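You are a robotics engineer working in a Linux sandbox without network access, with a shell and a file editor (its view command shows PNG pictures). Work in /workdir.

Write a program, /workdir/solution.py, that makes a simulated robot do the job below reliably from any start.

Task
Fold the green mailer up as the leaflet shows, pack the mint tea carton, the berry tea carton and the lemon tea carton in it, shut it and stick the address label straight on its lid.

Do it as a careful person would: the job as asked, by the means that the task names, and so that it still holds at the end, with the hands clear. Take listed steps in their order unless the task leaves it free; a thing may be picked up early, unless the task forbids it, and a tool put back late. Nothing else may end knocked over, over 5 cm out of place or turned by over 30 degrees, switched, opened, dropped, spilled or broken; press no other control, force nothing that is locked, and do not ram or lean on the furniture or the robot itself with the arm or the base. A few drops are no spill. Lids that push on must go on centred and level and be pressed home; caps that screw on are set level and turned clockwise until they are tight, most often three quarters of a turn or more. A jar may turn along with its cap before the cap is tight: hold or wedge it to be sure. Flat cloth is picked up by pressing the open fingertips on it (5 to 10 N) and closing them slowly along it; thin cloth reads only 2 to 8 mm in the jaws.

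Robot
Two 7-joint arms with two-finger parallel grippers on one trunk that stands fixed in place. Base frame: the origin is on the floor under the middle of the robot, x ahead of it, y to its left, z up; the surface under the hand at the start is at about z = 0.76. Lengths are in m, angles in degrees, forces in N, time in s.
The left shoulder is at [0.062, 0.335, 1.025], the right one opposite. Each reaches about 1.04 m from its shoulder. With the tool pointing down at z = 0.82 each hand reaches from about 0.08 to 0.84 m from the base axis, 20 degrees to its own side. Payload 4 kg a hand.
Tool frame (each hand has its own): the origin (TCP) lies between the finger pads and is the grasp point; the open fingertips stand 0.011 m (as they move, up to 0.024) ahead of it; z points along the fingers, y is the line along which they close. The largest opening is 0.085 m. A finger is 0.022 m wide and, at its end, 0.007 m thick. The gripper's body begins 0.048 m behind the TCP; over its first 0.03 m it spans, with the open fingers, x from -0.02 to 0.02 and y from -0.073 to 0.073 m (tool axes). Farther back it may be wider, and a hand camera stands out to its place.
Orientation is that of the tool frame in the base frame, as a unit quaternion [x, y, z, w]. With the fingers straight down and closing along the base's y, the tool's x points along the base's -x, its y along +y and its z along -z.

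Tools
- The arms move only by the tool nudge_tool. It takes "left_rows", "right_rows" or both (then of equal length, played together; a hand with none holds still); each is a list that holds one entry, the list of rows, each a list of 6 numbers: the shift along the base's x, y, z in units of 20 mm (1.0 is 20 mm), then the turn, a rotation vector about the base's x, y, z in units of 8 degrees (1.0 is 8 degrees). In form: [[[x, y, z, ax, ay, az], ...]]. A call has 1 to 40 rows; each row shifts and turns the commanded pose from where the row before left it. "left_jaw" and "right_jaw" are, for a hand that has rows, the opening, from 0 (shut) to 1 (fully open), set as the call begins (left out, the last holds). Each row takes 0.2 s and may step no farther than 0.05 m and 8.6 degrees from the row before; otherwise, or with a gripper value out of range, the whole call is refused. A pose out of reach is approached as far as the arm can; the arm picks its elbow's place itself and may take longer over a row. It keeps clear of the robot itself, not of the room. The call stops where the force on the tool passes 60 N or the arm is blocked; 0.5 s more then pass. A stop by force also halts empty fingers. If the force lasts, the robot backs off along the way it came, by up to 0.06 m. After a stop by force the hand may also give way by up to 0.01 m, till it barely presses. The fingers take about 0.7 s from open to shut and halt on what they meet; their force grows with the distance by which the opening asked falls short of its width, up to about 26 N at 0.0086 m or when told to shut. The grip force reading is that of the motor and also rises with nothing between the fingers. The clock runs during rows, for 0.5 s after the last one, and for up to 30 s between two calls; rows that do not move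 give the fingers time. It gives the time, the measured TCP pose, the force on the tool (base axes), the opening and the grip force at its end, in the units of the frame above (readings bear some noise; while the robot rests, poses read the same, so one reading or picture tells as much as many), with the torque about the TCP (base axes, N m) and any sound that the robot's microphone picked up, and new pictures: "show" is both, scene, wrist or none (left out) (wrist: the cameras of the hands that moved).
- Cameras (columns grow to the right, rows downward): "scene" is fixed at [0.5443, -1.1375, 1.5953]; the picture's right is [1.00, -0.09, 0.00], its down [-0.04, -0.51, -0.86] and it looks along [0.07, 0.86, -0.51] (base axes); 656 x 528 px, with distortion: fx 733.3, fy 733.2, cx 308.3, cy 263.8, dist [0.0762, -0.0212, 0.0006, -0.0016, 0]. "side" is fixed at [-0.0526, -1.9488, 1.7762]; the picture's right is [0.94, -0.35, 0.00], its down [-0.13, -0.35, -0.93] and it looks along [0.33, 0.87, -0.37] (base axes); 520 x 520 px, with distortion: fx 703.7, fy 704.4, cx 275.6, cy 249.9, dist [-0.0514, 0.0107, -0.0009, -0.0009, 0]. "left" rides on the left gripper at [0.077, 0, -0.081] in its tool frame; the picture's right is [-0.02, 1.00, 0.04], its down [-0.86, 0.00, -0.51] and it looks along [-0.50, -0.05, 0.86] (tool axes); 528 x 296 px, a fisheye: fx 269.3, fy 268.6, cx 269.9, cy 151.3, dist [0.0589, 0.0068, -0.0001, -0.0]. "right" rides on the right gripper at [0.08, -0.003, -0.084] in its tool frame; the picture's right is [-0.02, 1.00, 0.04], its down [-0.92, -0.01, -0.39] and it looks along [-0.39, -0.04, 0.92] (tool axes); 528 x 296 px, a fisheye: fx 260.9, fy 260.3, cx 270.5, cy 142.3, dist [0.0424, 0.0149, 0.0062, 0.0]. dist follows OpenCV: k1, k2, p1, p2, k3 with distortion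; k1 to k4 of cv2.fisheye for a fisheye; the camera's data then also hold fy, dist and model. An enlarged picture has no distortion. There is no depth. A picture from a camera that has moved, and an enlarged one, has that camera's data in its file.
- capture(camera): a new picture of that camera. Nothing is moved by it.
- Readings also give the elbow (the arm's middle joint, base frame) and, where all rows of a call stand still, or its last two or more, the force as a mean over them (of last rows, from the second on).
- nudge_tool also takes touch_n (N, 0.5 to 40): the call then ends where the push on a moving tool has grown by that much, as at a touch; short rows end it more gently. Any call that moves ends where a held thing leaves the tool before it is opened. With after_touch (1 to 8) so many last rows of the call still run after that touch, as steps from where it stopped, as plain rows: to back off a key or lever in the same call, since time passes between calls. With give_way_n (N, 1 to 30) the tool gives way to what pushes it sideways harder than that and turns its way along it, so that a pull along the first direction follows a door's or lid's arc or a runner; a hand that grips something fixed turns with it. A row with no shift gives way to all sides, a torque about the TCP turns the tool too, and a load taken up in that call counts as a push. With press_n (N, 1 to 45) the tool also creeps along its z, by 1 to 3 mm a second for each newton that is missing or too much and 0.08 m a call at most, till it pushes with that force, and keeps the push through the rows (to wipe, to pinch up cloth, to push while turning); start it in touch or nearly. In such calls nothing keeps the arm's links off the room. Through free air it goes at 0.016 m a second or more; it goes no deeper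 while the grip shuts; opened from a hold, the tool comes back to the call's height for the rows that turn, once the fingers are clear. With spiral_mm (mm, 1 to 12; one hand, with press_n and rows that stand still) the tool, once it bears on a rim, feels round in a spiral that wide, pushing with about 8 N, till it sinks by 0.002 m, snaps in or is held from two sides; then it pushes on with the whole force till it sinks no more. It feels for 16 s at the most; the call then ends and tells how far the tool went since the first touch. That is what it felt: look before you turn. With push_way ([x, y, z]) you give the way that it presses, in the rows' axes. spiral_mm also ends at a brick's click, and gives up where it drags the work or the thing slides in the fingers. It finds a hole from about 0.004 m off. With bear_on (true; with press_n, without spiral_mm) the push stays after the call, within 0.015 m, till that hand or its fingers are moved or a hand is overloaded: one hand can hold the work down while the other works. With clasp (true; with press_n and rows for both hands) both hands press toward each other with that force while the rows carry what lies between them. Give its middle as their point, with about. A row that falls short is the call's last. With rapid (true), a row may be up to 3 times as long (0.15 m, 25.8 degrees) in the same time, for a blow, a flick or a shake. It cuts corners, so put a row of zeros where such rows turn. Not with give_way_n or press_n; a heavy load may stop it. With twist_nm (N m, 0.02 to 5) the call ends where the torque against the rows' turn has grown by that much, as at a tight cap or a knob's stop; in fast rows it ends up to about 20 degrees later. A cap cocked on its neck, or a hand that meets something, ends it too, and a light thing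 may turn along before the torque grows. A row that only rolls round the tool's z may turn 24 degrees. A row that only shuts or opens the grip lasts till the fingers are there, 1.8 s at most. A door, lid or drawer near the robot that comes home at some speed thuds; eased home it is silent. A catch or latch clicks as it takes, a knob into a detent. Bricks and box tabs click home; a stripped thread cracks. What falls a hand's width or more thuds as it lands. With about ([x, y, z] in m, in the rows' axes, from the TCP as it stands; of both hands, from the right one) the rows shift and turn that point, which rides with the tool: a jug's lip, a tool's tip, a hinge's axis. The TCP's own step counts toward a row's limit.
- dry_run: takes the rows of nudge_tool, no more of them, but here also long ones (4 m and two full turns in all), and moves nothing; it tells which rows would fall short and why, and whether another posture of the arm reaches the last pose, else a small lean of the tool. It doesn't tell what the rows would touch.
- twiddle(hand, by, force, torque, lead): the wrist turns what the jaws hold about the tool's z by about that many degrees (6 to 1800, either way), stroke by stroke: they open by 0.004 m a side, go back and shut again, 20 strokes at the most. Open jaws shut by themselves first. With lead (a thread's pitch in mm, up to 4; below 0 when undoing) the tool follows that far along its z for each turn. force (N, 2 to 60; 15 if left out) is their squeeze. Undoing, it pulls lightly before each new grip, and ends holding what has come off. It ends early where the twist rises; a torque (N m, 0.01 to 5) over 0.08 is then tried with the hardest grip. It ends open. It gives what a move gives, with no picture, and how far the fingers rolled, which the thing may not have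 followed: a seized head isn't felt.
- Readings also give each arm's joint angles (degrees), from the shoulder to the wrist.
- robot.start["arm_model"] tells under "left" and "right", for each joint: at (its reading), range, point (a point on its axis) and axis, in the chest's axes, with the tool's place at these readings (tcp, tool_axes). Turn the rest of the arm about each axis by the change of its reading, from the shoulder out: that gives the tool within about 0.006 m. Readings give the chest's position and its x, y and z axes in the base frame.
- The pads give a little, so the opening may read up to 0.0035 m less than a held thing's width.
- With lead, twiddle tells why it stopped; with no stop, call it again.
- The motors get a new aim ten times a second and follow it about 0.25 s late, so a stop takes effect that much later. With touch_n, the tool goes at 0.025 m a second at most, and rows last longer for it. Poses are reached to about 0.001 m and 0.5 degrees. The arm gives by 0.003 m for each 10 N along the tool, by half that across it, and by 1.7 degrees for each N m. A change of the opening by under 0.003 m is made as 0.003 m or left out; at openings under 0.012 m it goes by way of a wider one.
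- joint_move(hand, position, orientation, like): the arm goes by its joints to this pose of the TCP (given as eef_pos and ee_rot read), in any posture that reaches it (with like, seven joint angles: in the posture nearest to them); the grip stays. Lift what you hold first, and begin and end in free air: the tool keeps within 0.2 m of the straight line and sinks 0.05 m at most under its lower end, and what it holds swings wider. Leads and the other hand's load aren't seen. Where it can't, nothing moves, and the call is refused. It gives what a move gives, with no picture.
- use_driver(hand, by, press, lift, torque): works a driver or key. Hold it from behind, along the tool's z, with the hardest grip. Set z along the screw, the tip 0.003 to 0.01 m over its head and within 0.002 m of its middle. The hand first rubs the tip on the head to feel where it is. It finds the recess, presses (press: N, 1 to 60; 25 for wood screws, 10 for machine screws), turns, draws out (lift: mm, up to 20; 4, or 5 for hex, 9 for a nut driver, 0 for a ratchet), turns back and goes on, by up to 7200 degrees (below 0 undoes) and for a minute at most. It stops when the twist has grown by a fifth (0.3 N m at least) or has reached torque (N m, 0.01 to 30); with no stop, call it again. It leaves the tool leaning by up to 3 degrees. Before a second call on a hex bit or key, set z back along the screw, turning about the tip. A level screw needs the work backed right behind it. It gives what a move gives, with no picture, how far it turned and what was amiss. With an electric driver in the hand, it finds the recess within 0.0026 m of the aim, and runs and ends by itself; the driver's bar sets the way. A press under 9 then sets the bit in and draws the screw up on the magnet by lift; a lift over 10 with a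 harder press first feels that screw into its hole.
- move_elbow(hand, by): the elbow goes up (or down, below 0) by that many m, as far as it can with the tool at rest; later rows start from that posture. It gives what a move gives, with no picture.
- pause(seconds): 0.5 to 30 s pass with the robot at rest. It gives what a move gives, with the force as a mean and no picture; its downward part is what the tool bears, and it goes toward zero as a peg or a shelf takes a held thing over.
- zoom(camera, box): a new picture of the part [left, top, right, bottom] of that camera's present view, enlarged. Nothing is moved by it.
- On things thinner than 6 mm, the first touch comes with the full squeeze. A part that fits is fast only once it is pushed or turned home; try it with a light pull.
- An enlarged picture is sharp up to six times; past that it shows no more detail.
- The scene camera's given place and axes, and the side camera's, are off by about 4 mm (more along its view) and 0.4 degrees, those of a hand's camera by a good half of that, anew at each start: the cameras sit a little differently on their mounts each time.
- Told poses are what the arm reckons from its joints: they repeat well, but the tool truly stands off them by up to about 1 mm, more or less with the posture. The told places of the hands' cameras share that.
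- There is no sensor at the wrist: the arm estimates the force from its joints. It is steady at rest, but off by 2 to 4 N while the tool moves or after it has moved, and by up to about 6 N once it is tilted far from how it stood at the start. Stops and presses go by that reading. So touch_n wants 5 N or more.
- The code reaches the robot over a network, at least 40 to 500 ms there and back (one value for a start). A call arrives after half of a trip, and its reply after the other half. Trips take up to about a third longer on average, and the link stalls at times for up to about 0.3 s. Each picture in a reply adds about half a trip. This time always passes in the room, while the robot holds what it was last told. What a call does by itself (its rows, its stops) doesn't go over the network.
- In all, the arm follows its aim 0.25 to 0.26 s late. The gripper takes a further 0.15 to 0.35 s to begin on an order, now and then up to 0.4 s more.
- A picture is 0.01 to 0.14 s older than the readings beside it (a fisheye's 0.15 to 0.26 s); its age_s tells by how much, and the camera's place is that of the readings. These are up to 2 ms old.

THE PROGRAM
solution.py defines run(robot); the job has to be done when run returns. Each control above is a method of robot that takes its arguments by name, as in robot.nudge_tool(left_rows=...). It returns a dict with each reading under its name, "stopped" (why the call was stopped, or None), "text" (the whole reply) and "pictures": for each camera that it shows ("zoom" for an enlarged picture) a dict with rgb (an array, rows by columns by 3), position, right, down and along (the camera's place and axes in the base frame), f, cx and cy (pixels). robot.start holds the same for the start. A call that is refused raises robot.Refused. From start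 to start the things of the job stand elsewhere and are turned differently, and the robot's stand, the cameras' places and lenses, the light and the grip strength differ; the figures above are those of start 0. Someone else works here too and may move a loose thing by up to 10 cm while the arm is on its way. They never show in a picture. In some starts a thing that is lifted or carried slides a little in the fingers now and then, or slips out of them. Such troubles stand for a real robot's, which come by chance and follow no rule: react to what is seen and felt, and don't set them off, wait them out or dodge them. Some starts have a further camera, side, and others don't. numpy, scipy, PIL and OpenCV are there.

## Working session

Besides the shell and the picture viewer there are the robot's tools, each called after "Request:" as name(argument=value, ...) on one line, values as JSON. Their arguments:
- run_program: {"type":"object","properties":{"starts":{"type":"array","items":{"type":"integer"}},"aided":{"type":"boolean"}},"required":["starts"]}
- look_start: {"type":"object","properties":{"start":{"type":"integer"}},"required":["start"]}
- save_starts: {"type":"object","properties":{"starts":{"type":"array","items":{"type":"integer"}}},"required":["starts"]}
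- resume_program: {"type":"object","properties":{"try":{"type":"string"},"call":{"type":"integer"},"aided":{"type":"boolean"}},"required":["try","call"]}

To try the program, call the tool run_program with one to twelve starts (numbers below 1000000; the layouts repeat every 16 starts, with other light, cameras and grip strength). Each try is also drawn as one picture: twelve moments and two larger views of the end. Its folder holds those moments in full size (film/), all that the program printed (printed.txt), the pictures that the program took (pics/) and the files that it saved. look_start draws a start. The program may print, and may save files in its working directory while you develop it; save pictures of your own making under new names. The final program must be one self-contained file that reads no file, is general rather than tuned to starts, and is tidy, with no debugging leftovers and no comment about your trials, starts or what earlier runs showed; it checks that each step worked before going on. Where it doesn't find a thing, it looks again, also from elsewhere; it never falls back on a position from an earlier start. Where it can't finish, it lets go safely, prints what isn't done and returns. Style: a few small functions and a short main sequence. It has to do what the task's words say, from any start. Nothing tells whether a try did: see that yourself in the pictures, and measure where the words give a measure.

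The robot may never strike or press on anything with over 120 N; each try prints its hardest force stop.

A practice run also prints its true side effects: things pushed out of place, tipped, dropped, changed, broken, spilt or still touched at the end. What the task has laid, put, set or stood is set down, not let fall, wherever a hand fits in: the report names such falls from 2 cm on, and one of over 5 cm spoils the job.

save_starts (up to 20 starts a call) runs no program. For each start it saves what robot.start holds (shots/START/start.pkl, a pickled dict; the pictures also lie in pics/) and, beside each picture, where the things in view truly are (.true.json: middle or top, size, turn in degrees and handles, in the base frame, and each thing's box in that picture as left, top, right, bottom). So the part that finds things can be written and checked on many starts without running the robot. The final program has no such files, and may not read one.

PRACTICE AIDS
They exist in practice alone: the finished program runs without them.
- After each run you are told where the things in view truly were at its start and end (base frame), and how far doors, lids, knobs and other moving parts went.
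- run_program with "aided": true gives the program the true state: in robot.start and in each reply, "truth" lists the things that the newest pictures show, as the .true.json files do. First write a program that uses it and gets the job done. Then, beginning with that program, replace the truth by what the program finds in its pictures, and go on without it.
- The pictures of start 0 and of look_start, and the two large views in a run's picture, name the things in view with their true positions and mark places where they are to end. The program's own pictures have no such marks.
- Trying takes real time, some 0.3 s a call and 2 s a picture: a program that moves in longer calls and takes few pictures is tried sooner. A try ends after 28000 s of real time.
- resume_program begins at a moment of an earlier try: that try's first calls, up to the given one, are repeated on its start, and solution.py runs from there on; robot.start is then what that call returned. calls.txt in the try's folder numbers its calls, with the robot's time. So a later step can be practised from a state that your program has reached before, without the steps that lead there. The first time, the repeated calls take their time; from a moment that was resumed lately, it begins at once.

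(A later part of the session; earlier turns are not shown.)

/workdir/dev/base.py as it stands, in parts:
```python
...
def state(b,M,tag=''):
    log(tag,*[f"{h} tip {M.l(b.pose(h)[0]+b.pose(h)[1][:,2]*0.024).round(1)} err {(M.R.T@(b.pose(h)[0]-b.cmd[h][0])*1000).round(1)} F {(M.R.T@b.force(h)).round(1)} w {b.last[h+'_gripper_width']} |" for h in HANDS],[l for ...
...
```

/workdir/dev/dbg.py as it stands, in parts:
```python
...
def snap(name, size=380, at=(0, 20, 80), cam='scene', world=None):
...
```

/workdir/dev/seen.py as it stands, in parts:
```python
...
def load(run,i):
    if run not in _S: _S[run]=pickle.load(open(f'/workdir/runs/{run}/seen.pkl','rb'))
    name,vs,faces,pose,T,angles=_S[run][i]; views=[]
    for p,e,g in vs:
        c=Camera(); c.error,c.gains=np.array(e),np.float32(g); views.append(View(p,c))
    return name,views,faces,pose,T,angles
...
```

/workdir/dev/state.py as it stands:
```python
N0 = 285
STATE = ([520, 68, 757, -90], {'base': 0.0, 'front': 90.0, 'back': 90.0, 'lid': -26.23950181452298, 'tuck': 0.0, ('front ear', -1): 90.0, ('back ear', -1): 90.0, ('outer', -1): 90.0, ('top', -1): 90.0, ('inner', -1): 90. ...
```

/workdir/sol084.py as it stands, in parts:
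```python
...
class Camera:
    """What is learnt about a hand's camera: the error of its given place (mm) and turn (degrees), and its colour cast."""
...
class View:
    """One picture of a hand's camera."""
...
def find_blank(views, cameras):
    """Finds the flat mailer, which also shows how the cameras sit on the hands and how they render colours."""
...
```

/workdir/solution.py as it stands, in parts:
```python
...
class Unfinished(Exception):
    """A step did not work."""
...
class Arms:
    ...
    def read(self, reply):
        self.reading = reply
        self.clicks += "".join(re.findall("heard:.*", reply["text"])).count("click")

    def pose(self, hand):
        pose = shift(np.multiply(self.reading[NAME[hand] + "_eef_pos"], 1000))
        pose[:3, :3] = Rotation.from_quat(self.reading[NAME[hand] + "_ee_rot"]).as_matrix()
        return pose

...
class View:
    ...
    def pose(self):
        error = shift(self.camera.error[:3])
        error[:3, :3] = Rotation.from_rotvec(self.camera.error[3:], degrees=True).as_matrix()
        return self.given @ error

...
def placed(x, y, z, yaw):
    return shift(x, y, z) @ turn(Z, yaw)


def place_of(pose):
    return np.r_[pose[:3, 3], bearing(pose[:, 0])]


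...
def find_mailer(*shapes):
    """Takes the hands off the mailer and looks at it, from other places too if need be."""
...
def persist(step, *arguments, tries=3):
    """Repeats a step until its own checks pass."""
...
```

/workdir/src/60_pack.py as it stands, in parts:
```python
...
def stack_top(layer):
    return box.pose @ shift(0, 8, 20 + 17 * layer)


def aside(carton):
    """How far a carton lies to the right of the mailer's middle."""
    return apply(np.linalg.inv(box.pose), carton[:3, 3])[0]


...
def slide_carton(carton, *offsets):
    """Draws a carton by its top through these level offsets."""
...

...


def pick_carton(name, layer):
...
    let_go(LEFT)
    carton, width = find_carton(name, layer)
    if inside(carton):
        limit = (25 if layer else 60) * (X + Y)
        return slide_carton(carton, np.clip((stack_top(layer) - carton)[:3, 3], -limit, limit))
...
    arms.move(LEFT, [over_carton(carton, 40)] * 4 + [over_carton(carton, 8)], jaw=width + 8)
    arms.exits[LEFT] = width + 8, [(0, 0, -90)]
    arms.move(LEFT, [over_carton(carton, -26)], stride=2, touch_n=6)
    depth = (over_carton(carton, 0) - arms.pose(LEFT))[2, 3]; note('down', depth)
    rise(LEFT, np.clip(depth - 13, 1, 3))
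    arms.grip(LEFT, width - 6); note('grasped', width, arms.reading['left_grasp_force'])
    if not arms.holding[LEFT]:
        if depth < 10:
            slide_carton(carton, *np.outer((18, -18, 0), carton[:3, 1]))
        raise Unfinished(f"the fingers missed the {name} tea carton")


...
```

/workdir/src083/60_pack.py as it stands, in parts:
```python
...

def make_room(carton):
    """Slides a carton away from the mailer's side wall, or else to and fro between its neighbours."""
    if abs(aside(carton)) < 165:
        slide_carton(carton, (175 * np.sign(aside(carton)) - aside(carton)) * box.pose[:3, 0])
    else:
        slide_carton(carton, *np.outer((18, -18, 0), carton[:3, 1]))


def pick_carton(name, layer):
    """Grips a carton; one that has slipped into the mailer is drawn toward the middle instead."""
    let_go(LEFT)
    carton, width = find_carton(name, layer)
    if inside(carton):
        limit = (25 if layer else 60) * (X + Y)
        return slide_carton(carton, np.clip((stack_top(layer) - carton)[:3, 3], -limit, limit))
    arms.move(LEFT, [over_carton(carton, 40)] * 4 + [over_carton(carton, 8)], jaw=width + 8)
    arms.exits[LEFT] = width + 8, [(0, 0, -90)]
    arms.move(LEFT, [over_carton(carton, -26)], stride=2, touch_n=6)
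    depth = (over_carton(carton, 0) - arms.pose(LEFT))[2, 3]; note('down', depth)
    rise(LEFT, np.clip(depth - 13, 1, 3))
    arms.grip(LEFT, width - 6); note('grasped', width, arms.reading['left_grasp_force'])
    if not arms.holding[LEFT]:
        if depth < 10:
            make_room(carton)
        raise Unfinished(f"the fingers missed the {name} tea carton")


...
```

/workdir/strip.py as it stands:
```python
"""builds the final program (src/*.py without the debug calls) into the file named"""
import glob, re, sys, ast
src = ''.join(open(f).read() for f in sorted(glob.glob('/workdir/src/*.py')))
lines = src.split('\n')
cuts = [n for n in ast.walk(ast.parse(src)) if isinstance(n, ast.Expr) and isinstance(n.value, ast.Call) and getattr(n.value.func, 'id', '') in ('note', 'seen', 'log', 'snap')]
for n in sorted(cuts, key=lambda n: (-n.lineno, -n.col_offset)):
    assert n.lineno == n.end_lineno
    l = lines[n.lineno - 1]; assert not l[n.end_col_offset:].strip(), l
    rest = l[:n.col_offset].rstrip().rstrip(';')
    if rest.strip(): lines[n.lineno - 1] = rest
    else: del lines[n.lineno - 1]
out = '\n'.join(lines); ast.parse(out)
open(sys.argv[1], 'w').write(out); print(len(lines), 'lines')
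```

```bash
cd /workdir && md5sum solution.py && diff -r src src083 && python3 - <<'E'
p='src/60_pack.py'; s=open(p).read()
old=s[s.index('def make_room(carton):'):s.index('def pick_carton(name, layer):')]
new='''def draw_clear(carton):
    """Slides a carton away from the mailer's side wall, with the hand's slim side toward that wall."""
    square = placed(*carton[:3, 3], place_of(box.pose)[3])
    slide_carton(square, (182 * np.sign(aside(carton)) - aside(carton)) * box.pose[:3, 0])


'''
s=s.replace(old,new)
a='''        return slide_carton(carton, np.clip((stack_top(layer) - carton)[:3, 3], -limit, limit))
'''
assert a in s
s=s.replace(a,a+'''    if abs(aside(carton)) < 160:
        draw_clear(carton)
        raise Unfinished(f"the {name} tea carton lies too close to the mailer")
''')
assert '            make_room(carton)\n' in s
s=s.replace('            make_room(carton)\n','            slide_carton(carton, *np.outer((18, -18, 0), carton[:3, 1]))\n')
s=s.replace('"""Grips a carton; one that has slipped into the mailer is drawn toward the middle instead."""','"""Grips a carton, or makes room round it first; one that has slipped into the mailer is drawn toward the middle."""')
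open(p,'w').write(s)
E
cat > dev/x30.py <<'E'
def main():
    find_mailer()
    persist(pack_carton, 'lemon', 2)
    find_mailer(); snap('end')
E
python3 - <<'E'
import pickle
S=pickle.load(open('/workdir/runs/083_start30000/states.pkl','rb'))
st=list(S[max(k for k in S if k<=262)])
st[0]=[520,68,757,-90]; st[2]={h:([0.]*6,[1.,1.,1.]) for h in (-1,1)}; st[5]=[507,68]
open('/workdir/dev/state.py','w').write(f'N0 = 285\nSTATE = {tuple(st)!r}\n')
E
cat src/*.py dev/dbg.py dev/state.py dev/x30.py > solution.py && python3 -m py_compile solution.py && grep -n "^CARTONS" solution.py; grep -n "left the tool\|see lemon\|see berry\|see mint" runs/067_start10012/log.txt runs/064_start10009/log.txt | cut -c1-190 | head -40
```

```text
c0f20ed5dcee06162289254500dfeb4b  solution.py
354:CARTONS = {"mint": framed(tinted(170, 52, 0.1)), "berry": framed(tinted(302, 62, 0.09)), "lemon": framed(tinted(48, 20, 0.29))}
runs/067_start10012/log.txt:2:#223 [1] see mint te q=1.00 [-371.7 -123.5   25.2   13.1] err [-2.3 -1.2  1.6 -0.2] tilt 0 size 83x50 [72.3 40. ]
runs/067_start10012/log.txt:3:#226 [2] see mint te q=1.00 [-372.1 -125.5   24.2   13. ] err [-1.4  0.6  0.7 -0.3] tilt 0 size 83x50 [72.3 39.5]
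runs/067_start10012/log.txt:8:#242 [3] see mint te q=0.00 [-390.   258.5   25.   -48.7] err [254.5 377.2   6.5  41. ] tilt 180 size 83x50 [71. 40.]
runs/067_start10012/log.txt:9:#242 [4] see mint te q=0.05 [-601.  -231.1   25.4  -26.5] err [-234.   590.7    6.9   63.2] tilt 180 size 83x50 [81.2 49.2]
runs/067_start10012/log.txt:10:#245 [5] see mint te q=0.00 [-163.8  122.6   25.   -48.7] err [117.4 151.7   6.5  41. ] tilt 180 size 83x50 [71. 40.]
runs/067_start10012/log.txt:11:#245 [6] see mint te q=0.53 [-105.8   99.8   24.9  -72.1] err [94.3 93.8  6.4 17.6] tilt 180 size 83x50 [80.9 48.3]
runs/067_start10012/log.txt:12:#248 [7] see mint te q=0.35 [-202.   202.8   24.8  -57.6] err [197.8 189.5   6.3  32.1] tilt 180 size 83x50 [70.8 39.8]
runs/067_start10012/log.txt:13:#248 [8] see mint te q=0.90 [-10.2   5.3  24.7  90.4] err [-0.7 -1.3  6.1  0.1] tilt 180 size 83x50 [80.  45.3]
runs/067_start10012/log.txt:14:#251 [9] see mint te q=0.29 [-31.3 -24.5  19.8 155.1] err [-30.4  19.9   1.3  64.8] tilt 180 size 83x50 [71.4 37.5]
runs/067_start10012/log.txt:15:#251 [10] see mint te q=0.88 [-11.9   5.6  19.4  90.2] err [-0.4  0.4  0.9 -0.1] tilt 180 size 83x50 [77.5 48.1]
runs/067_start10012/log.txt:20:#267 [12] see mint te q=0.00 [ 30.5 -21.4  20.  -40. ] err [-29.7 -31.1   1.5  50. ] tilt 180 size 83x50 [71. 40.]
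runs/067_start10012/log.txt:21:#267 [13] see mint te q=0.81 [-0.5  8.5 19.4 89.7] err [ 0.2 -0.   0.9 -0.3] tilt 180 size 83x50 [77.9 48.5]
runs/067_start10012/log.txt:22:#270 [14] see berry t q=1.00 [-381.6  -51.9   25.2    8.9] err [ 2.   0.6  1.7 -0.1] tilt 0 size 83x50 [72.5 39.9]
runs/067_start10012/log.txt:23:#273 [15] see berry t q=1.00 [-382.5  -53.    24.2    8.8] err [ 1.  -0.4  0.7 -0.2] tilt 0 size 83x50 [72.4 39.6]
runs/067_start10012/log.txt:28:#289 [16] see berry t q=0.00 [-364.8  261.7   25.   -49. ]  [71. 40.]
runs/067_start10012/log.txt:29:#289 [17] see berry t q=0.39 [-387.2 -115.6   25.   -62.8]  [79.8 47.3]
runs/067_start10012/log.txt:30:#292 [18] see berry t q=0.35 [-96.7  12.9  25.   72.8]  [71.1 40. ]
runs/067_start10012/log.txt:31:#292 [19] see berry t q=0.67 [-145.5    0.6   24.8  -82. ]  [80.2 48.2]
runs/067_start10012/log.txt:32:#295 [20] see berry t q=0.00 [-73.5 247.   25.  -49. ]  [71. 40.]
runs/067_start10012/log.txt:33:#295 [21] see berry t q=0.68 [-139.6   -0.3   24.7  -81.9]  [79.9 46.2]
runs/067_start10012/log.txt:34:#298 [22] see berry t q=0.00 [-433.1  332.4   25.   -49. ]  [71. 40.]
runs/067_start10012/log.txt:35:#298 [23] see berry t q=0.14 [-392.4 -102.2   25.3  -39.9]  [81.8 49.3]
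runs/067_start10012/log.txt:36:#301 [24] see berry t q=0.00 [-376.9   45.4   25.   -49. ]  [71. 40.]
runs/067_start10012/log.txt:37:#301 [25] see berry t q=0.25 [-383.2 -107.3   25.4  -37.3]  [83.  52.5]
runs/067_start10012/log.txt:39:#304 [26] see berry t q=0.00 [-379.4  -89.7   25.   -49. ]  [71. 40.]
runs/067_start10012/log.txt:40:#304 [27] see berry t q=0.39 [-374.5 -104.2   25.2  -48. ]  [84.2 47.9]
runs/067_start10012/log.txt:41:#307 [28] see berry t q=0.00 [-413.1  164.8   25.   -49. ]  [71. 40.]
runs/067_start10012/log.txt:42:#307 [29] see berry t q=0.68 [-145.4    0.5   24.8  -82. ]  [80.  48.1]
runs/067_start10012/log.txt:43:#310 [30] see berry t q=0.00 [-10.5 248.1  25.  -49. ]  [71. 40.]
runs/067_start10012/log.txt:44:#310 [31] see berry t q=0.67 [-139.8   -0.1   24.7  -81.8]  [79.9 46. ]
runs/067_start10012/log.txt:45:#313 [32] see berry t q=0.00 [-382.6   30.3   25.   -49. ]  [71. 40.]
runs/067_start10012/log.txt:46:#313 [33] see berry t q=0.35 [-386.9  -99.4   24.3  -49.4]  [75.3 45.8]
runs/067_start10012/log.txt:47:#316 [34] see berry t q=0.00 [-352.3   12.8   25.   -49. ]  [71. 40.]
runs/067_start10012/log.txt:48:#316 [35] see berry t q=0.38 [-382.3 -120.    25.7  -56.9]  [84.3 53.1]
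runs/067_start10012/log.txt:50:#319 [36] see berry t q=0.00 [-549.6 -137.8   25.   -49. ]  [71. 40.]
runs/067_start10012/log.txt:51:#319 [37] see berry t q=0.26 [-382.2 -101.8   23.8  -62. ]  [72.5 46.9]
runs/067_start10012/log.txt:52:#322 [38] see berry t q=0.00 [-221.9 -119.8   25.   -49. ]  [71. 40.]
runs/067_start10012/log.txt:53:#322 [39] see berry t q=0.79 [-145.4    0.2   24.8  -81.2]  [80.  48.3]
runs/067_start10012/log.txt:54:#325 [40] see berry t q=0.00 [-275.1 -125.2   24.  -161.2]  [71. 40.]
runs/067_start10012/log.txt:55:#325 [41] see berry t q=0.94 [-146.6   -3.8   23.4  -82. ]  [78.1 47.1]
```

Request:
resume_program(try="084_start50014", call=285, aided=true)

```text
start 50014: the program ran to its end; ended at 749 s after 21 calls; force stops 0; side effects: none; picture: runs/085_start50014/film.png
truly, at the start (base frame, m): green mailer middle [0.503, 0.05, 0.755], turned -107.0 degrees; mint tea carton middle [0.406, 0.409, 0.771], turned 162.0 degrees; green mailer inside top [0.507, 0.049, 0.757], turned -107.0 degrees; berry tea carton middle [0.387, 0.33, 0.771], turned 136.0 degrees; lemon tea carton middle [0.428, 0.482, 0.771], turned -15.0 degrees; address label middle [0.43, -0.241, 0.829], turned -102.0 degrees; tea carton board middle [0.408, 0.402, 0.758], turned 158.0 degrees; water jug middle [0.568, 0.615, 0.859], turned 120.0 degrees; green mailer left inner wall middle [0.561, 0.238, 0.755], turned to 0.0 degrees (shut 90.0, open 0.0); green mailer right front ear middle [0.388, -0.029, 0.755], turned to -0.0 degrees (shut 90.0, open 0.0); green mailer left wall top middle [0.55, 0.202, 0.755], turned to 0.0 degrees (shut 90.0, open 0.0); green mailer right outer wall middle [0.467, -0.067, 0.755], turned to -0.0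 degrees (shut 90.0, open 0.0); green mailer right wall top middle [0.456, -0.103, 0.755], turned to 0.0 degrees (shut 90.0, open 0.0); milk jug middle [0.731, 0.418, 0.804], turned -175.0 degrees; green mailer right inner wall middle [0.445, -0.138, 0.755], turned to 0.0 degrees (shut 90.0, open 0.0); green mailer left front ear middle [0.453, 0.179, 0.755], turned to -0.0 degrees (shut 90.0, open 0.0)
truly, at the end (base frame, m): green mailer middle [0.518, 0.067, 0.755], turned -90.0 degrees; mint tea carton middle [0.526, 0.064, 0.765], turned 0.0 degrees; green mailer inside top [0.522, 0.067, 0.757], turned -90.0 degrees; berry tea carton middle [0.526, 0.064, 0.783], turned 0.0 degrees; lemon tea carton middle [0.52, 0.184, 0.762], turned -179.0 degrees; address label middle [0.43, -0.241, 0.829], turned -102.0 degrees; green mailer right lid wing middle [0.597, -0.036, 0.87], turned to -0.8 degrees (shut 90.0, open 0.0); green mailer left lid wing middle [0.597, 0.169, 0.87], turned to 1.1 degrees (shut 90.0, open 0.0); green mailer tuck flap middle [0.635, 0.066, 0.943], turned to -0.0 degrees (shut 90.0, open 0.0); green mailer right wall top middle [0.518, -0.018, 0.824], turned to 83.1 degrees (shut 90.0, open 0.0); green mailer left wall top middle [0.518, 0.152, 0.824], turned to 83.4 degrees (shut 90.0, open 0.0); green mailer lid middle [0.597, 0.067, 0.87], turned to -26.6 degrees (shut 90.0, open 0.0); green mailer right back ear middle [0.548, -0.018, 0.788], turned to 89.5 degrees (shut 90.0, open 0.0); green mailer right outer wall middle [0.518, -0.022, 0.79], turned to 89.6 degrees (shut 90.0, open 0.0); green mailer left back ear middle [0.549, 0.152, 0.788], turned to 89.5 degrees (shut 90.0, open 0.0); green mailer right inner wall middle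 [0.518, -0.015, 0.791], turned to 96.3 degrees (shut 90.0, open 0.0)
truly, parts that move: green mailer left inner wall turns from 90 (shut) to 0 (open) degrees: 0 at the start, 0 to 109.8 on the way, 96 at the end; green mailer right front ear turns from 90 (shut) to 0 (open) degrees: -0 at the start, -17.3 to 151.8 on the way, 89.5 at the end; green mailer left wall top turns from 90 (shut) to 0 (open) degrees: 0 at the start, 0 to 95.5 on the way, 83.4 at the end; green mailer right outer wall turns from 90 (shut) to 0 (open) degrees: -0 at the start, -0 to 89.8 on the way, 89.6 at the end; green mailer right wall top turns from 90 (shut) to 0 (open) degrees: 0 at the start, 0 to 98.1 on the way, 83.1 at the end; green mailer right inner wall turns from 90 (shut) to 0 (open) degrees: 0 at the start, 0 to 106.1 on the way, 96.3 at the end; green mailer left front ear turns from 90 (shut) to 0 (open) degrees: -0 at the start, -17.3 to 150.1 on the way, 89.5 at the end; green mailer left outer wall turns from 90 (shut) to 0 (open) degrees: -0 at the start, -0 to 90.4 on the way, 89.6 at the end
```

```bash
cd /workdir && cut -c1-230 runs/085_start50014/log.txt; ls runs/085_start50014 runs/085_start50014/pics | grep png | tr '\n' ' '; cut -c1-200 runs/085_start50014/joints.txt | head
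```

```text
#292 [0] see mailer q=0.33 [518.4  60.7 757.  -90.5] err [ 6.3  0.4  3.  -0.5] tilt 0 lid=-29 | 
#292 [1] see mailer q=0.33 [514.2  60.9 757.  -89.8] err [ 6.1 -3.8  3.   0.2] tilt 0 lid=-31 | 
#296 [2] see mailer q=0.34 [515.   59.8 757.  -89.6] err [ 7.2 -3.   3.   0.4] tilt 0 lid=-32 | 
#296 [3] see mailer q=0.33 [514.9  59.8 757.  -89.6] err [ 7.2 -3.1  3.   0.4] tilt 0 lid=-32 | 
#300 [4] see mailer q=0.31 [518.7  60.3 757.  -90.9] err [ 6.7  0.7  3.  -0.9] tilt 0 lid=-29 | lid=-27
#300 [5] see mailer q=0.37 [520.5  60.4 757.  -90.6] err [ 6.6  2.5  3.  -0.6] tilt 0 lid=-28 | lid=-27
<run_path>.Unfinished: the mailer was not seen in the shape that it should have by now ['run1444', 'main1484', 'find_mailer680']
      all: lid=-27
RESULT mint  [ 3.  8. 20. 90.] t0 berry [ 3.  8. 37. 90.] t0 lemon [-117.    2.   17.  -89.] t0 addre [308. -88.  76. -12.] t0 lid=-27
film.png s302_fail.png 336_left.png 337_right.png 340_left.png 341_right.png 344_left.png 345_right.png 346_scene.png 347_zoom.png 348_scene.png 349_left.png 350_right.png 351_zoom.png 286 nudge_tool 733 [-14, 23, -18, 92, -14, 65, -80, 502, 238, 995, 1, 1, 1] [4, 25, -16, 89, -14, 61, -102, 502, -104, 995, 1, 1, -1]
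287 nudge_tool 734 [-14, 23, -16, 93, -15, 66, -85, 501, 240, 995, -1, 0, 0] [4, 25, -16, 89, -14, 61, -102, 502, -104, 996, 1, 1, -1]
288 joint_move 735 [-21, 24, -27, 92, -10, 65, -90, 501, 241, 994, 0, 0, 0] [4, 25, -16, 89, -14, 61, -102, 502, -104, 996, 1, 1, -1]
289 joint_move 736 [-21, 24, -27, 92, -10, 65, -90, 500, 241, 994, 0, 0, 0] [-1, 26, -24, 90, -10, 60, -106, 499, -105, 994, 2, 1, 0]
290 pause 737 [-21, 24, -27, 92, -10, 65, -90, 500, 241, 994, 0, 0, 0] [-1, 26, -24, 90, -10, 60, -106, 499, -105, 994, 2, 1, 0]
293 nudge_tool 741 [-27, 17, -30, 103, -13, 62, -86, 440, 241, 994, 0, 0, 0] [-3, 18, -26, 100, -13, 56, -105, 440, -105, 995, 2, 1, 0]
294 pause 742 [-26, 17, -30, 103, -13, 62, -86, 440, 241, 994, 0, 0, 0] [-3, 18, -26, 100, -13, 56, -105, 440, -105, 995, 2, 1, 0]
297 nudge_tool 745 [-17, 33, -25, 78, -7, 70, -92, 570, 242, 996, 0, 0, 1] [0, 34, -23, 75, -7, 67, -106, 570, -105, 994, 2, 0, 0]
298 pause 747 [-17, 33, -25, 78, -7, 70, -92, 570, 242, 996, 0, 0, 1] [0, 34, -23, 75, -7, 67, -106, 570, -105, 995, 2, 0, 0]
```

```bash
cd /workdir && sed -n 356,396p sol084.py; sed -n 508,524p sol084.py; sed -n 709,736p sol084.py; head -c 600 runs/084_start50014/pics/008_left.json
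```

```text
class Camera:
    """What is learnt about a hand's camera: the error of its given place (mm) and turn (degrees), and its colour cast."""

    def __init__(self):
        self.error, self.gains = np.zeros(6), np.ones(3, np.float32)


class View:
    """One picture of a hand's camera."""

    def __init__(self, picture, camera):
        self.picture, self.camera = picture, camera
        self.raw = cv2.GaussianBlur(picture["rgb"].astype(np.float32), (0, 0), 0.7)
        self.given = shift(np.multiply(picture["position"], 1000))
        self.given[:3, :3] = np.column_stack([picture[axis] for axis in ("right", "down", "along")])

    @property
    def rgb(self):
        return self.raw * self.camera.gains

    @property
    def pose(self):
        error = shift(self.camera.error[:3])
        error[:3, :3] = Rotation.from_rotvec(self.camera.error[3:], degrees=True).as_matrix()
        return self.given @ error

    def pixels(self, points):
        x, y, z = np.moveaxis(apply(np.linalg.inv(self.pose), points), -1, 0)
        radius = np.hypot(x, y) + 1e-9
        angle = np.minimum(np.arctan2(radius, z), 1.6)
        scale = angle * np.polyval([*self.picture["dist"][::-1], 1], angle ** 2) / radius
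        return np.stack([self.picture["f"] * scale * x + self.picture["cx"], self.picture["fy"] * scale * y + self.picture["cy"]], -1)

    def cast(self, points, height):
        """Where the lines of sight through the points meet a level plane."""
        eye = self.pose[:3, 3]
        return eye + (points - eye) * (eye[2] - height) / np.maximum(eye[2] - points[:, 2:], 30)


def find_blank(views, cameras):
    """Finds the flat mailer, which also shows how the cameras sit on the hands and how they render colours."""
    def faces(values):
        cameras[LEFT].error, cameras[RIGHT].error = values[4:10], values[10:]
        return mailer_faces(placed(*values[:4]))

    rough = search(views, green, mailer_faces, shift(540, 0, 760), range(0, 360, 6), 300, 6)
    spread = [20, 20, 15, 10] + [2, 2, 3, 0.25, 0.25, 0.25] * 2
    values, agreement = refine(views, green, faces, np.r_[place_of(rough), np.zeros(12)], spread, (14, 8, 5, 3, 3))
    if agreement < 0.7:
        return None
    for camera in cameras.values():
        shade = np.median(np.vstack([view.raw[green(view.raw)] for view in views if view.camera is camera]), axis=0)
        camera.gains = np.float32([0.68, 1, 0.79] * (shade[1] / shade))
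    return placed(*values[:4])


def surveys():
    """Yields sets of views of the whole table, each from other places."""
    for x, y in ((530, 0), (470, 60), (590, -60)):
        views = []
        for side, camera in ((135, Y), (200, -Y)):
            views += look_from({hand: tool((x, y - hand * side, 1020), -Z, hand * camera) for hand in NAME})
        yield views


def survey_blank():
    """Finds the flat mailer and the free room around it."""
    for views in surveys():
        pose = find_blank(views, arms.cameras)
        if pose is not None:
            box.pose, box.clearance = pose, clearance_map(views, pose)
            return
    raise Unfinished("the flat mailer was not found")


def feel_table(hand, place):
    """Touches the flat card to learn the table's height."""
    pose = tool(place, -Z, hand * box.pose[1, :3])
    travel(hand, shift(0, 0, 16) @ pose, jaw=0)
    if not go(hand, [shift(0, 0, -12) @ pose], stride=1, touch_n=6):
        raise Unfinished("the table was not felt")
    box.pose[2, 3] = apply(arms.pose(hand), (0, 0, TIP))[2] - 3


{"position": [0.5363, 0.055, 1.1248], "right": [-0.9973, 0.0129, -0.0719], "down": [-0.0228, 0.8806, 0.4735], "along": [0.0694, 0.4738, -0.8779], "f": 278.4, "cx": 251.3, "cy": 148.3, "fy": 277.7, "dist": [0.0476, 0.0187, 0.0053, 0.0003], "model": "fisheye", "age_s": 0.203}
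```

```bash
cd /workdir && cat > dev/mkstate.py <<'E'
import sys, pickle, json, glob, numpy as np
sys.path.insert(0,'/workdir')
import sol084 as s
from PIL import Image
run, n, x, y, z = sys.argv[1], int(sys.argv[2]), *map(float, sys.argv[3:6])
cams={h:s.Camera() for h in (-1,1)}
files=[f for f in sorted(glob.glob(f'/workdir/runs/{run}/pics/*.png')) if '/000_' not in f][:4]
views=[s.View(json.load(open(f[:-4]+'.json'))|{'rgb':np.array(Image.open(f).convert('RGB'))}, cams[-1 if 'left' in f else 1]) for f in files]
print(s.place_of(s.find_blank(views,cams)))
S=pickle.load(open('/workdir/runs/083_start30000/states.pkl','rb'))
st=list(S[max(k for k in S if k<=262)])
st[0]=[x,y,z,-90]; st[2]={h:(c.error.tolist(),c.gains.tolist()) for h,c in cams.items()}; st[5]=[507,y]; print(st[2])
open('/workdir/dev/state.py','w').write(f'N0 = {n}\nSTATE = {tuple(st)!r}\n')
E
python3 dev/mkstate.py 084_start50014 285 518 67 754.5 && cat src/*.py dev/dbg.py dev/state.py dev/x30.py > solution.py && python3 -m py_compile solution.py
```

```text
[ 503.23499979   49.61288563  751.42470264 -107.03586893]
{-1: ([1.2421933212250815, -0.20669210183223477, 3.433905830792205, -0.06810583617804503, 0.2845105898658846, -0.23998244504246458], [0.926829993724823, 1.0, 0.9727540016174316]), 1: ([1.5182190224842016, 2.0237444660377215, -1.5974154597032362, -0.10554566476564961, 0.08423492980208917, -0.07345454461562666], [0.8991262912750244, 1.0, 0.8895965218544006])}
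```

Request:
resume_program(try="084_start50014", call=285, aided=true)

```text
start 50014: the program ran to its end; ended at 866 s after 73 calls; force stops 0; side effects: none; picture: runs/086_start50014/film.png
truly, at the start (base frame, m): green mailer middle [0.503, 0.05, 0.755], turned -107.0 degrees; mint tea carton middle [0.406, 0.409, 0.771], turned 162.0 degrees; green mailer inside top [0.507, 0.049, 0.757], turned -107.0 degrees; berry tea carton middle [0.387, 0.33, 0.771], turned 136.0 degrees; lemon tea carton middle [0.428, 0.482, 0.771], turned -15.0 degrees; address label middle [0.43, -0.241, 0.829], turned -102.0 degrees; tea carton board middle [0.408, 0.402, 0.758], turned 158.0 degrees; water jug middle [0.568, 0.615, 0.859], turned 120.0 degrees; green mailer left inner wall middle [0.561, 0.238, 0.755], turned to 0.0 degrees (shut 90.0, open 0.0); green mailer right front ear middle [0.388, -0.029, 0.755], turned to -0.0 degrees (shut 90.0, open 0.0); green mailer left wall top middle [0.55, 0.202, 0.755], turned to 0.0 degrees (shut 90.0, open 0.0); green mailer right outer wall middle [0.467, -0.067, 0.755], turned to -0.0 degrees (shut 90.0, open 0.0); green mailer right wall top middle [0.456, -0.103, 0.755], turned to 0.0 degrees (shut 90.0, open 0.0); milk jug middle [0.731, 0.418, 0.804], turned -175.0 degrees; green mailer right inner wall middle [0.445, -0.138, 0.755], turned to 0.0 degrees (shut 90.0, open 0.0); green mailer left front ear middle [0.453, 0.179, 0.755], turned to -0.0 degrees (shut 90.0, open 0.0)
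truly, at the end (base frame, m): green mailer middle [0.525, 0.067, 0.755], turned -96.0 degrees; mint tea carton middle [0.532, 0.063, 0.765], turned -6.0 degrees; green mailer inside top [0.529, 0.066, 0.757], turned -96.0 degrees; berry tea carton middle [0.532, 0.064, 0.783], turned -6.0 degrees; lemon tea carton middle [0.533, 0.065, 0.8], turned -3.0 degrees; address label middle [0.43, -0.241, 0.829], turned -102.0 degrees; green mailer right lid wing middle [0.593, -0.043, 0.87], turned to -0.8 degrees (shut 90.0, open 0.0); green mailer left lid wing middle [0.614, 0.16, 0.869], turned to -1.5 degrees (shut 90.0, open 0.0); green mailer right wall top middle [0.516, -0.018, 0.824], turned to 83.1 degrees (shut 90.0, open 0.0); green mailer left wall top middle [0.533, 0.152, 0.824], turned to 83.4 degrees (shut 90.0, open 0.0); green mailer tuck flap middle [0.641, 0.055, 0.944], turned to -0.0 degrees (shut 90.0, open 0.0); green mailer right outer wall middle [0.516, -0.021, 0.79], turned to 89.6 degrees (shut 90.0, open 0.0); green mailer left front ear middle [0.503, 0.155, 0.788], turned to 89.5 degrees (shut 90.0, open 0.0); green mailer right inner wall middle [0.517, -0.014, 0.791], turned to 96.3 degrees (shut 90.0, open 0.0); green mailer left outer wall middle [0.534, 0.155, 0.79], turned to 89.6 degrees (shut 90.0, open 0.0); green mailer left inner wall middle [0.533, 0.148, 0.791], turned to 96.0 degrees (shut 90.0, open 0.0)
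truly, parts that move: green mailer left inner wall turns from 90 (shut) to 0 (open) degrees: 0 at the start, 0 to 96 on the way, 96 at the end; green mailer right front ear turns from 90 (shut) to 0 (open) degrees: -0 at the start, -0 to 89.5 on the way, 89.5 at the end; green mailer left wall top turns from 90 (shut) to 0 (open) degrees: 0 at the start, 0 to 83.4 on the way, 83.4 at the end; green mailer right outer wall turns from 90 (shut) to 0 (open) degrees: -0 at the start, -0 to 89.6 on the way, 89.6 at the end; green mailer right wall top turns from 90 (shut) to 0 (open) degrees: 0 at the start, 0 to 83.1 on the way, 83.1 at the end; green mailer right inner wall turns from 90 (shut) to 0 (open) degrees: 0 at the start, 0 to 96.3 on the way, 96.3 at the end; green mailer left front ear turns from 90 (shut) to 0 (open) degrees: -0 at the start, -0 to 89.5 on the way, 89.5 at the end; green mailer left lid wing turns from 90 (shut) to 0 (open) degrees: 1.1 at the start, -1.5 to 1.1 on the way, -1.5 at the end
```

```bash
cd /workdir && cut -c1-200 runs/086_start50014/log.txt; ls runs/086_start50014/pics | grep png | sed 's/.png//; s/_left/l/; s/_right/r/' | tr '\n' ' '
```

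```text
#292 [0] see mailer q=0.83 [517.8  64.6 754.5 -89.8] err [ 2.4 -0.2  0.5  0.2] tilt 0 lid=-28 | 
#295 [1] see lemon t q=0.37 [-272.7   59.8   25.    -0.8] err [ -59.4 -152.5    8.5   88.4] tilt 0 size 77x46 [70.7 40. ]
#295 [2] see lemon t q=0.41 [-299.    94.4   24.8   -0. ] err [ -94.3 -178.3    8.3   89.2] tilt 0 size 77x46 [82. 44.]
#298 [3] see lemon t q=0.00 [-185.3  -82.2   25.   -40.2] err [ 83.8 -67.1   8.5  49. ] tilt 0 size 77x46 [71. 40.]
#298 [4] see lemon t q=0.24 [-228.5   69.5   24.9  -45. ] err [ -68.4 -108.1    8.4   44.2] tilt 0 size 77x46 [80.7 48.2]
#301 [5] see lemon t q=0.98 [-117.7   -0.4   24.3   91.1] err [3.1 1.6 7.8 0.3] tilt 0 size 77x46 [66.1 36.1]
#304 [6] see lemon t q=0.92 [-122.4   -1.    22.5   90.5] err [ 3.6 -3.1  6.  -0.3] tilt 0 size 77x46 [65.6 27.4]
#307 shuffled [-196.2   -1.2   23.1] l F(2,-0,5) e(-0,0,1) w0.0 box(-2,0,1,-0,t0) F=89 
   RETRY pick_carton the lemon tea carton lies too close to the mailer
#311 [7] see lemon t q=0.25 [-278.4   61.5   25.     0. ] err [  -2.4 -136.2    8.5  -89.8] tilt 0 size 77x46 [71.  40.1]
#311 [8] see lemon t q=0.33 [-294.9   92.3   24.8   -8.3] err [ -33.2 -152.8    8.3   81.9] tilt 0 size 77x46 [78.4 51.2]
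#314 [9] see lemon t q=0.52 [-141.9   58.5   24.8  -89. ] err [0.1 0.3 8.3 1.2] tilt 0 size 77x46 [70.7 36.4]
#317 [10] see lemon t q=0.17 [-155.3   57.8   23.8  -52.9] err [  1.  -13.    7.3  37.3] tilt 0 size 77x46 [70.6 39.7]
#317 [11] see lemon t q=0.94 [-142.9   60.2   22.1  -89.9] err [-1.5 -0.7  5.6  0.3] tilt 0 size 77x46 [72.1 44.3]
#320 shuffled [-196.3   60.4   40.2] l F(3,-1,3) e(0,-0,1) w0.0 box(-2,0,1,-0,t0) B=89 lid=-27 
   RETRY pick_carton the lemon tea carton lies too close to the mailer
#324 [12] see lemon t q=0.26 [-274.6   61.    25.     0.5] err [ -2.9 -94.4   8.5 -89.4] tilt 0 size 77x46 [70.8 40.1]
#324 [13] see lemon t q=0.51 [-300.3   94.5   24.7   -4.2] err [ -36.3 -120.2    8.2   85.9] tilt 0 size 77x46 [81.7 42.1]
#327 [14] see lemon t q=0.04 [-165.9   41.7   24.9  -46. ] err [16.  14.4  8.4 44.2] tilt 0 size 77x46 [71.  38.5]
#327 [15] see lemon t q=0.90 [-178.5   57.1   24.   -88.2] err [0.7 1.7 7.5 2. ] tilt 0 size 77x46 [74.2 45.5]
#330 [16] see lemon t q=0.90 [-180.7   60.7   22.8  -89.7] err [-2.9 -0.5  6.3  0.4] tilt 0 size 77x46 [65.3 35.6]
#332 down 22.8 l F(-1,-0,2) e(0,0,0) w52.5 box(-3,3,1,-3,t0) B=89 lid=-26 
#334 grasped 44.4 23.2 l F(-1,-0,0) e(0,-0,0) w43.5 box(-3,3,1,-3,t0) B=89 lid=-26 
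#337 [17] see mailer q=0.92 [521.7  64.9 754.5 -92.9] err [3.1 0.9 0.5 0.1] tilt 0 lid=-27 | B=89 lid=-26
#341 set [-0.9  7.9 60.7] l F(-0,-0,2) e(0,0,0) w43.5 box(-2,3,1,-3,t0) B=89 F=89 lid=-26 
#346 [18] see lemon t q=1.00 [-0.5 11.4 53.1 89.8] err [ 0.2 -0.2 -0.4 -0.1] tilt 0 size 77x46 [67.6 35.6]
#352 [19] see mailer q=0.77 [524.2  65.5 754.5 -95.4] err [ 1.6 -0.6  0.5  0.6] tilt 0 lid=-28 | 
      all: 
RESULT mint  [ 3.  7. 20. 90.] t0 berry [ 2.  7. 37. 90.] t0 lemon [ 1.  8. 54. 93.] t0 addre [316. -62.  76.  -6.] t0 B=89 F=89 lid=-26
337l 338r 341l 344l 347l 350l 358l 361l 364l 372l 375l 378l 385r 395l 400l 401r 402_scene 403_zoom 404_scene 405l 406r 407_zoom 
```

```bash
cd /workdir && python3 strip.py solution.py && python3 -m py_compile solution.py && diff sol084.py solution.py; cp solution.py sol087.py; cp -r src src087; md5sum solution.py; python3 -m pyflakes solution.py 2>/dev/null | head
```

```text
1351 lines
1169,1174c1169,1172
< def make_room(carton):
<     """Slides a carton away from the mailer's side wall, or else to and fro between its neighbours."""
<     if abs(aside(carton)) < 165:
<         slide_carton(carton, (175 * np.sign(aside(carton)) - aside(carton)) * box.pose[:3, 0])
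<     else:
<         slide_carton(carton, *np.outer((18, -18, 0), carton[:3, 1]))
---
> def draw_clear(carton):
>     """Slides a carton away from the mailer's side wall, with the hand's slim side toward that wall."""
>     square = placed(*carton[:3, 3], place_of(box.pose)[3])
>     slide_carton(square, (182 * np.sign(aside(carton)) - aside(carton)) * box.pose[:3, 0])
1178c1176
<     """Grips a carton; one that has slipped into the mailer is drawn toward the middle instead."""
---
>     """Grips a carton, or makes room round it first; one that has slipped into the mailer is drawn toward the middle."""
1183a1182,1184
>     if abs(aside(carton)) < 160:
>         draw_clear(carton)
>         raise Unfinished(f"the {name} tea carton lies too close to the mailer")
1192c1193
<             make_room(carton)
---
>             slide_carton(carton, *np.outer((18, -18, 0), carton[:3, 1]))
2b01e040e746b45d2f33e163f217f48c  solution.py
```

Request:
run_program(starts=[60001,60003,60004,60006,60007,60009,60010,60011,60012,60013,60014,60015])

```text
start 60001: the program ran to its end; ended at 1039 s after 423 calls; force stops 0; side effects: none; picture: runs/087_start60001/film.png
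truly, at the start (base frame, m): green mailer middle [0.479, -0.114, 0.761], turned -84.0 degrees; mint tea carton middle [0.442, 0.25, 0.775], turned 92.0 degrees; green mailer inside top [0.483, -0.113, 0.763], turned -84.0 degrees; berry tea carton middle [0.613, 0.233, 0.775], turned -106.0 degrees; lemon tea carton middle [0.518, 0.243, 0.775], turned 93.0 degrees; address label middle [0.4, -0.415, 0.835], turned -115.0 degrees; tea carton board middle [0.529, 0.239, 0.764], turned 94.0 degrees; green mailer right outer wall middle [0.49, -0.236, 0.761], turned to -0.0 degrees (shut 90.0, open 0.0); green mailer right wall top middle [0.494, -0.273, 0.761], turned to 0.0 degrees (shut 90.0, open 0.0); green mailer right inner wall middle [0.498, -0.309, 0.761], turned to 0.0 degrees (shut 90.0, open 0.0); green mailer right front ear middle [0.403, -0.23, 0.761], turned to -0.0 degrees (shut 90.0, open 0.0); green mailer right back ear middle [0.575, -0.214, 0.761], turned to 0.0 degrees (shut 90.0, open 0.0); green mailer left inner wall middle [0.46, 0.082, 0.761], turned to 0.0 degrees (shut 90.0, open 0.0); label feeder middle [0.444, -0.435, 0.797], turned -115.0 degrees; green mailer front wall middle [0.391, -0.122, 0.761], turned to 0.0 degrees (shut 90.0, open 0.0); green mailer left wall top middle [0.463, 0.045, 0.761], turned to 0.0 degrees (shut 90.0, open 0.0)
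truly, at the end (base frame, m): green mailer middle [0.573, 0.004, 0.761], turned -90.0 degrees; mint tea carton middle [0.579, -0.001, 0.771], turned 1.0 degrees; green mailer inside top [0.577, 0.004, 0.763], turned -90.0 degrees; berry tea carton middle [0.579, -0.001, 0.787], turned -179.0 degrees; lemon tea carton middle [0.573, -0.001, 0.803], turned 1.0 degrees; address label middle [0.573, -0.017, 0.829], turned -89.0 degrees; green mailer right wall top middle [0.574, -0.081, 0.829], turned to 85.9 degrees (shut 90.0, open 0.0); green mailer left wall top middle [0.573, 0.089, 0.83], turned to 85.4 degrees (shut 90.0, open 0.0); green mailer right lid wing middle [0.575, -0.074, 0.802], turned to 88.5 degrees (shut 90.0, open 0.0); green mailer right outer wall middle [0.574, -0.085, 0.795], turned to 89.6 degrees (shut 90.0, open 0.0); green mailer left lid wing middle [0.574, 0.081, 0.802], turned to 89.1 degrees (shut 90.0, open 0.0); green mailer left outer wall middle [0.573, 0.092, 0.795], turned to 89.6 degrees (shut 90.0, open 0.0); green mailer right front ear middle [0.543, -0.081, 0.794], turned to 89.5 degrees (shut 90.0, open 0.0); green mailer right inner wall middle [0.574, -0.078, 0.796], turned to 94.0 degrees (shut 90.0, open 0.0); green mailer left front ear middle [0.542, 0.089, 0.794], turned to 89.5 degrees (shut 90.0, open 0.0); green mailer left inner wall middle [0.573, 0.085, 0.796], turned to 94.0 degrees (shut 90.0, open 0.0)
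truly, parts that move: green mailer right outer wall turns from 90 (shut) to 0 (open) degrees: -0 at the start, -0 to 89.8 on the way, 89.6 at the end; green mailer right wall top turns from 90 (shut) to 0 (open) degrees: 0 at the start, 0 to 98 on the way, 85.9 at the end; green mailer right inner wall turns from 90 (shut) to 0 (open) degrees: 0 at the start, 0 to 102.7 on the way, 94 at the end; green mailer right front ear turns from 90 (shut) to 0 (open) degrees: -0 at the start, -15 to 148.9 on the way, 89.5 at the end; green mailer right back ear turns from 90 (shut) to 0 (open) degrees: 0 at the start, -7.5 to 153.5 on the way, 89.5 at the end; green mailer left inner wall turns from 90 (shut) to 0 (open) degrees: 0 at the start, 0 to 103.3 on the way, 94 at the end; green mailer front wall turns from 90 (shut) to 0 (open) degrees: 0 at the start, 0 to 142.2 on the way, 89.3 at the end; green mailer left wall top turns from 90 (shut) to 0 (open) degrees: 0 at the start, 0 to 95.5 on the way, 85.4 at the end
The mailer is folded, packed, shut and labelled.

start 60003: the program ran to its end; ended at 998 s after 419 calls; force stops 0; side effects: none; picture: runs/087_start60003/film.png
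truly, at the start (base frame, m): green mailer middle [0.606, 0.152, 0.763], turned -126.0 degrees; mint tea carton middle [0.66, 0.441, 0.778], turned -76.0 degrees; green mailer inside top [0.609, 0.15, 0.765], turned -126.0 degrees; berry tea carton middle [0.504, 0.409, 0.778], turned -69.0 degrees; lemon tea carton middle [0.596, 0.42, 0.778], turned -79.0 degrees; address label middle [0.506, -0.268, 0.837], turned -110.0 degrees; green mailer right inner wall middle [0.492, -0.007, 0.763], turned to 0.0 degrees (shut 90.0, open 0.0); green mailer front wall middle [0.535, 0.204, 0.763], turned to 0.0 degrees (shut 90.0, open 0.0); tea carton board middle [0.584, 0.421, 0.766], turned -82.0 degrees; green mailer left front ear middle [0.599, 0.291, 0.763], turned to -0.0 degrees (shut 90.0, open 0.0); green mailer right wall top middle [0.513, 0.022, 0.763], turned to 0.0 degrees (shut 90.0, open 0.0); green mailer right front ear middle [0.472, 0.114, 0.763], turned to -0.0 degrees (shut 90.0, open 0.0); green mailer right outer wall middle [0.535, 0.053, 0.763], turned to -0.0 degrees (shut 90.0, open 0.0); green mailer left outer wall middle [0.677, 0.252, 0.763], turned to -0.0 degrees (shut 90.0, open 0.0); green mailer right back ear middle [0.613, 0.014, 0.763], turned to 0.0 degrees (shut 90.0, open 0.0); green mailer left wall top middle [0.699, 0.282, 0.763], turned to 0.0 degrees (shut 90.0, open 0.0)
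truly, at the end (base frame, m): green mailer middle [0.577, 0.002, 0.763], turned -91.0 degrees; mint tea carton middle [0.586, 0.0, 0.773], turned 179.0 degrees; green mailer inside top [0.581, 0.002, 0.765], turned -91.0 degrees; berry tea carton middle [0.584, 0.001, 0.79], turned 179.0 degrees; lemon tea carton middle [0.58, 0.001, 0.807], turned 179.0 degrees; address label middle [0.577, -0.017, 0.831], turned -89.0 degrees; green mailer right wall top middle [0.575, -0.083, 0.832], turned to 84.6 degrees (shut 90.0, open 0.0); green mailer left wall top middle [0.578, 0.087, 0.832], turned to 84.1 degrees (shut 90.0, open 0.0); green mailer right lid wing middle [0.577, -0.076, 0.804], turned to 88.2 degrees (shut 90.0, open 0.0); green mailer right outer wall middle [0.575, -0.087, 0.798], turned to 89.7 degrees (shut 90.0, open 0.0); green mailer left lid wing middle [0.579, 0.079, 0.804], turned to 89.1 degrees (shut 90.0, open 0.0); green mailer right inner wall middle [0.575, -0.08, 0.799], turned to 95.7 degrees (shut 90.0, open 0.0); green mailer right front ear middle [0.545, -0.083, 0.796], turned to 89.5 degrees (shut 90.0, open 0.0); green mailer left outer wall middle [0.578, 0.09, 0.798], turned to 89.6 degrees (shut 90.0, open 0.0); green mailer left front ear middle [0.547, 0.087, 0.796], turned to 89.5 degrees (shut 90.0, open 0.0); green mailer left inner wall middle [0.578, 0.083, 0.799], turned to 95.3 degrees (shut 90.0, open 0.0)
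truly, parts that move: green mailer right inner wall turns from 90 (shut) to 0 (open) degrees: 0 at the start, 0 to 105.9 on the way, 95.7 at the end; green mailer front wall turns from 90 (shut) to 0 (open) degrees: 0 at the start, 0 to 142.4 on the way, 89.3 at the end; green mailer left front ear turns from 90 (shut) to 0 (open) degrees: -0 at the start, -16.4 to 150.3 on the way, 89.5 at the end; green mailer right wall top turns from 90 (shut) to 0 (open) degrees: 0 at the start, 0 to 98 on the way, 84.6 at the end; green mailer right front ear turns from 90 (shut) to 0 (open) degrees: -0 at the start, -16.4 to 150.8 on the way, 89.5 at the end; green mailer right outer wall turns from 90 (shut) to 0 (open) degrees: -0 at the start, -0 to 89.9 on the way, 89.7 at the end; green mailer left outer wall turns from 90 (shut) to 0 (open) degrees: -0 at the start, -0 to 90.3 on the way, 89.6 at the end; green mailer right back ear turns from 90 (shut) to 0 (open) degrees: 0 at the start, -6.1 to 152.9 on the way, 89.5 at the end
The mailer is folded, packed, shut and labelled.

start 60004: the program ran to its end; ended at 1026 s after 411 calls; force stops 0; side effects: none; picture: runs/087_start60004/film.png
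truly, at the start (base frame, m): green mailer middle [0.508, -0.015, 0.769], turned -87.0 degrees; mint tea carton middle [0.686, 0.309, 0.784], turned -83.0 degrees; green mailer inside top [0.512, -0.014, 0.77], turned -87.0 degrees; berry tea carton middle [0.533, 0.317, 0.784], turned 121.0 degrees; lemon tea carton middle [0.619, 0.327, 0.784], turned 86.0 degrees; address label middle [0.482, -0.356, 0.843], turned -75.0 degrees; tea carton board middle [0.606, 0.322, 0.771], turned 88.0 degrees; green mailer left inner wall middle [0.499, 0.182, 0.769], turned to 0.0 degrees (shut 90.0, open 0.0); green mailer right front ear middle [0.427, -0.127, 0.769], turned to -0.0 degrees (shut 90.0, open 0.0); green mailer right outer wall middle [0.514, -0.137, 0.769], turned to -0.0 degrees (shut 90.0, open 0.0); green mailer left wall top middle [0.501, 0.145, 0.769], turned to 0.0 degrees (shut 90.0, open 0.0); water jug middle [0.666, 0.539, 0.872], turned 167.0 degrees; green mailer front wall middle [0.421, -0.019, 0.769], turned to 0.0 degrees (shut 90.0, open 0.0); green mailer right wall top middle [0.516, -0.174, 0.769], turned to 0.0 degrees (shut 90.0, open 0.0); green mailer right inner wall middle [0.517, -0.211, 0.769], turned to 0.0 degrees (shut 90.0, open 0.0); green mailer right back ear middle [0.6, -0.119, 0.769], turned to 0.0 degrees (shut 90.0, open 0.0)
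truly, at the end (base frame, m): green mailer middle [0.573, 0.004, 0.769], turned -90.0 degrees; mint tea carton middle [0.581, 0.003, 0.779], turned -180.0 degrees; green mailer inside top [0.577, 0.004, 0.77], turned -90.0 degrees; berry tea carton middle [0.579, 0.002, 0.797], turned 0.0 degrees; lemon tea carton middle [0.574, 0.003, 0.815], turned 0.0 degrees; address label middle [0.574, -0.017, 0.836], turned -90.0 degrees; green mailer right wall top middle [0.573, -0.082, 0.837], turned to 84.4 degrees (shut 90.0, open 0.0); green mailer left wall top middle [0.573, 0.089, 0.837], turned to 83.5 degrees (shut 90.0, open 0.0); green mailer right lid wing middle [0.575, -0.074, 0.809], turned to 88.1 degrees (shut 90.0, open 0.0); green mailer right outer wall middle [0.573, -0.085, 0.803], turned to 89.7 degrees (shut 90.0, open 0.0); green mailer left lid wing middle [0.575, 0.081, 0.809], turned to 89.1 degrees (shut 90.0, open 0.0); green mailer right inner wall middle [0.573, -0.078, 0.804], turned to 95.9 degrees (shut 90.0, open 0.0); green mailer right front ear middle [0.543, -0.082, 0.802], turned to 89.5 degrees (shut 90.0, open 0.0); green mailer left outer wall middle [0.573, 0.092, 0.803], turned to 89.6 degrees (shut 90.0, open 0.0); green mailer left front ear middle [0.543, 0.089, 0.802], turned to 89.5 degrees (shut 90.0, open 0.0); green mailer left inner wall middle [0.573, 0.085, 0.804], turned to 95.9 degrees (shut 90.0, open 0.0)
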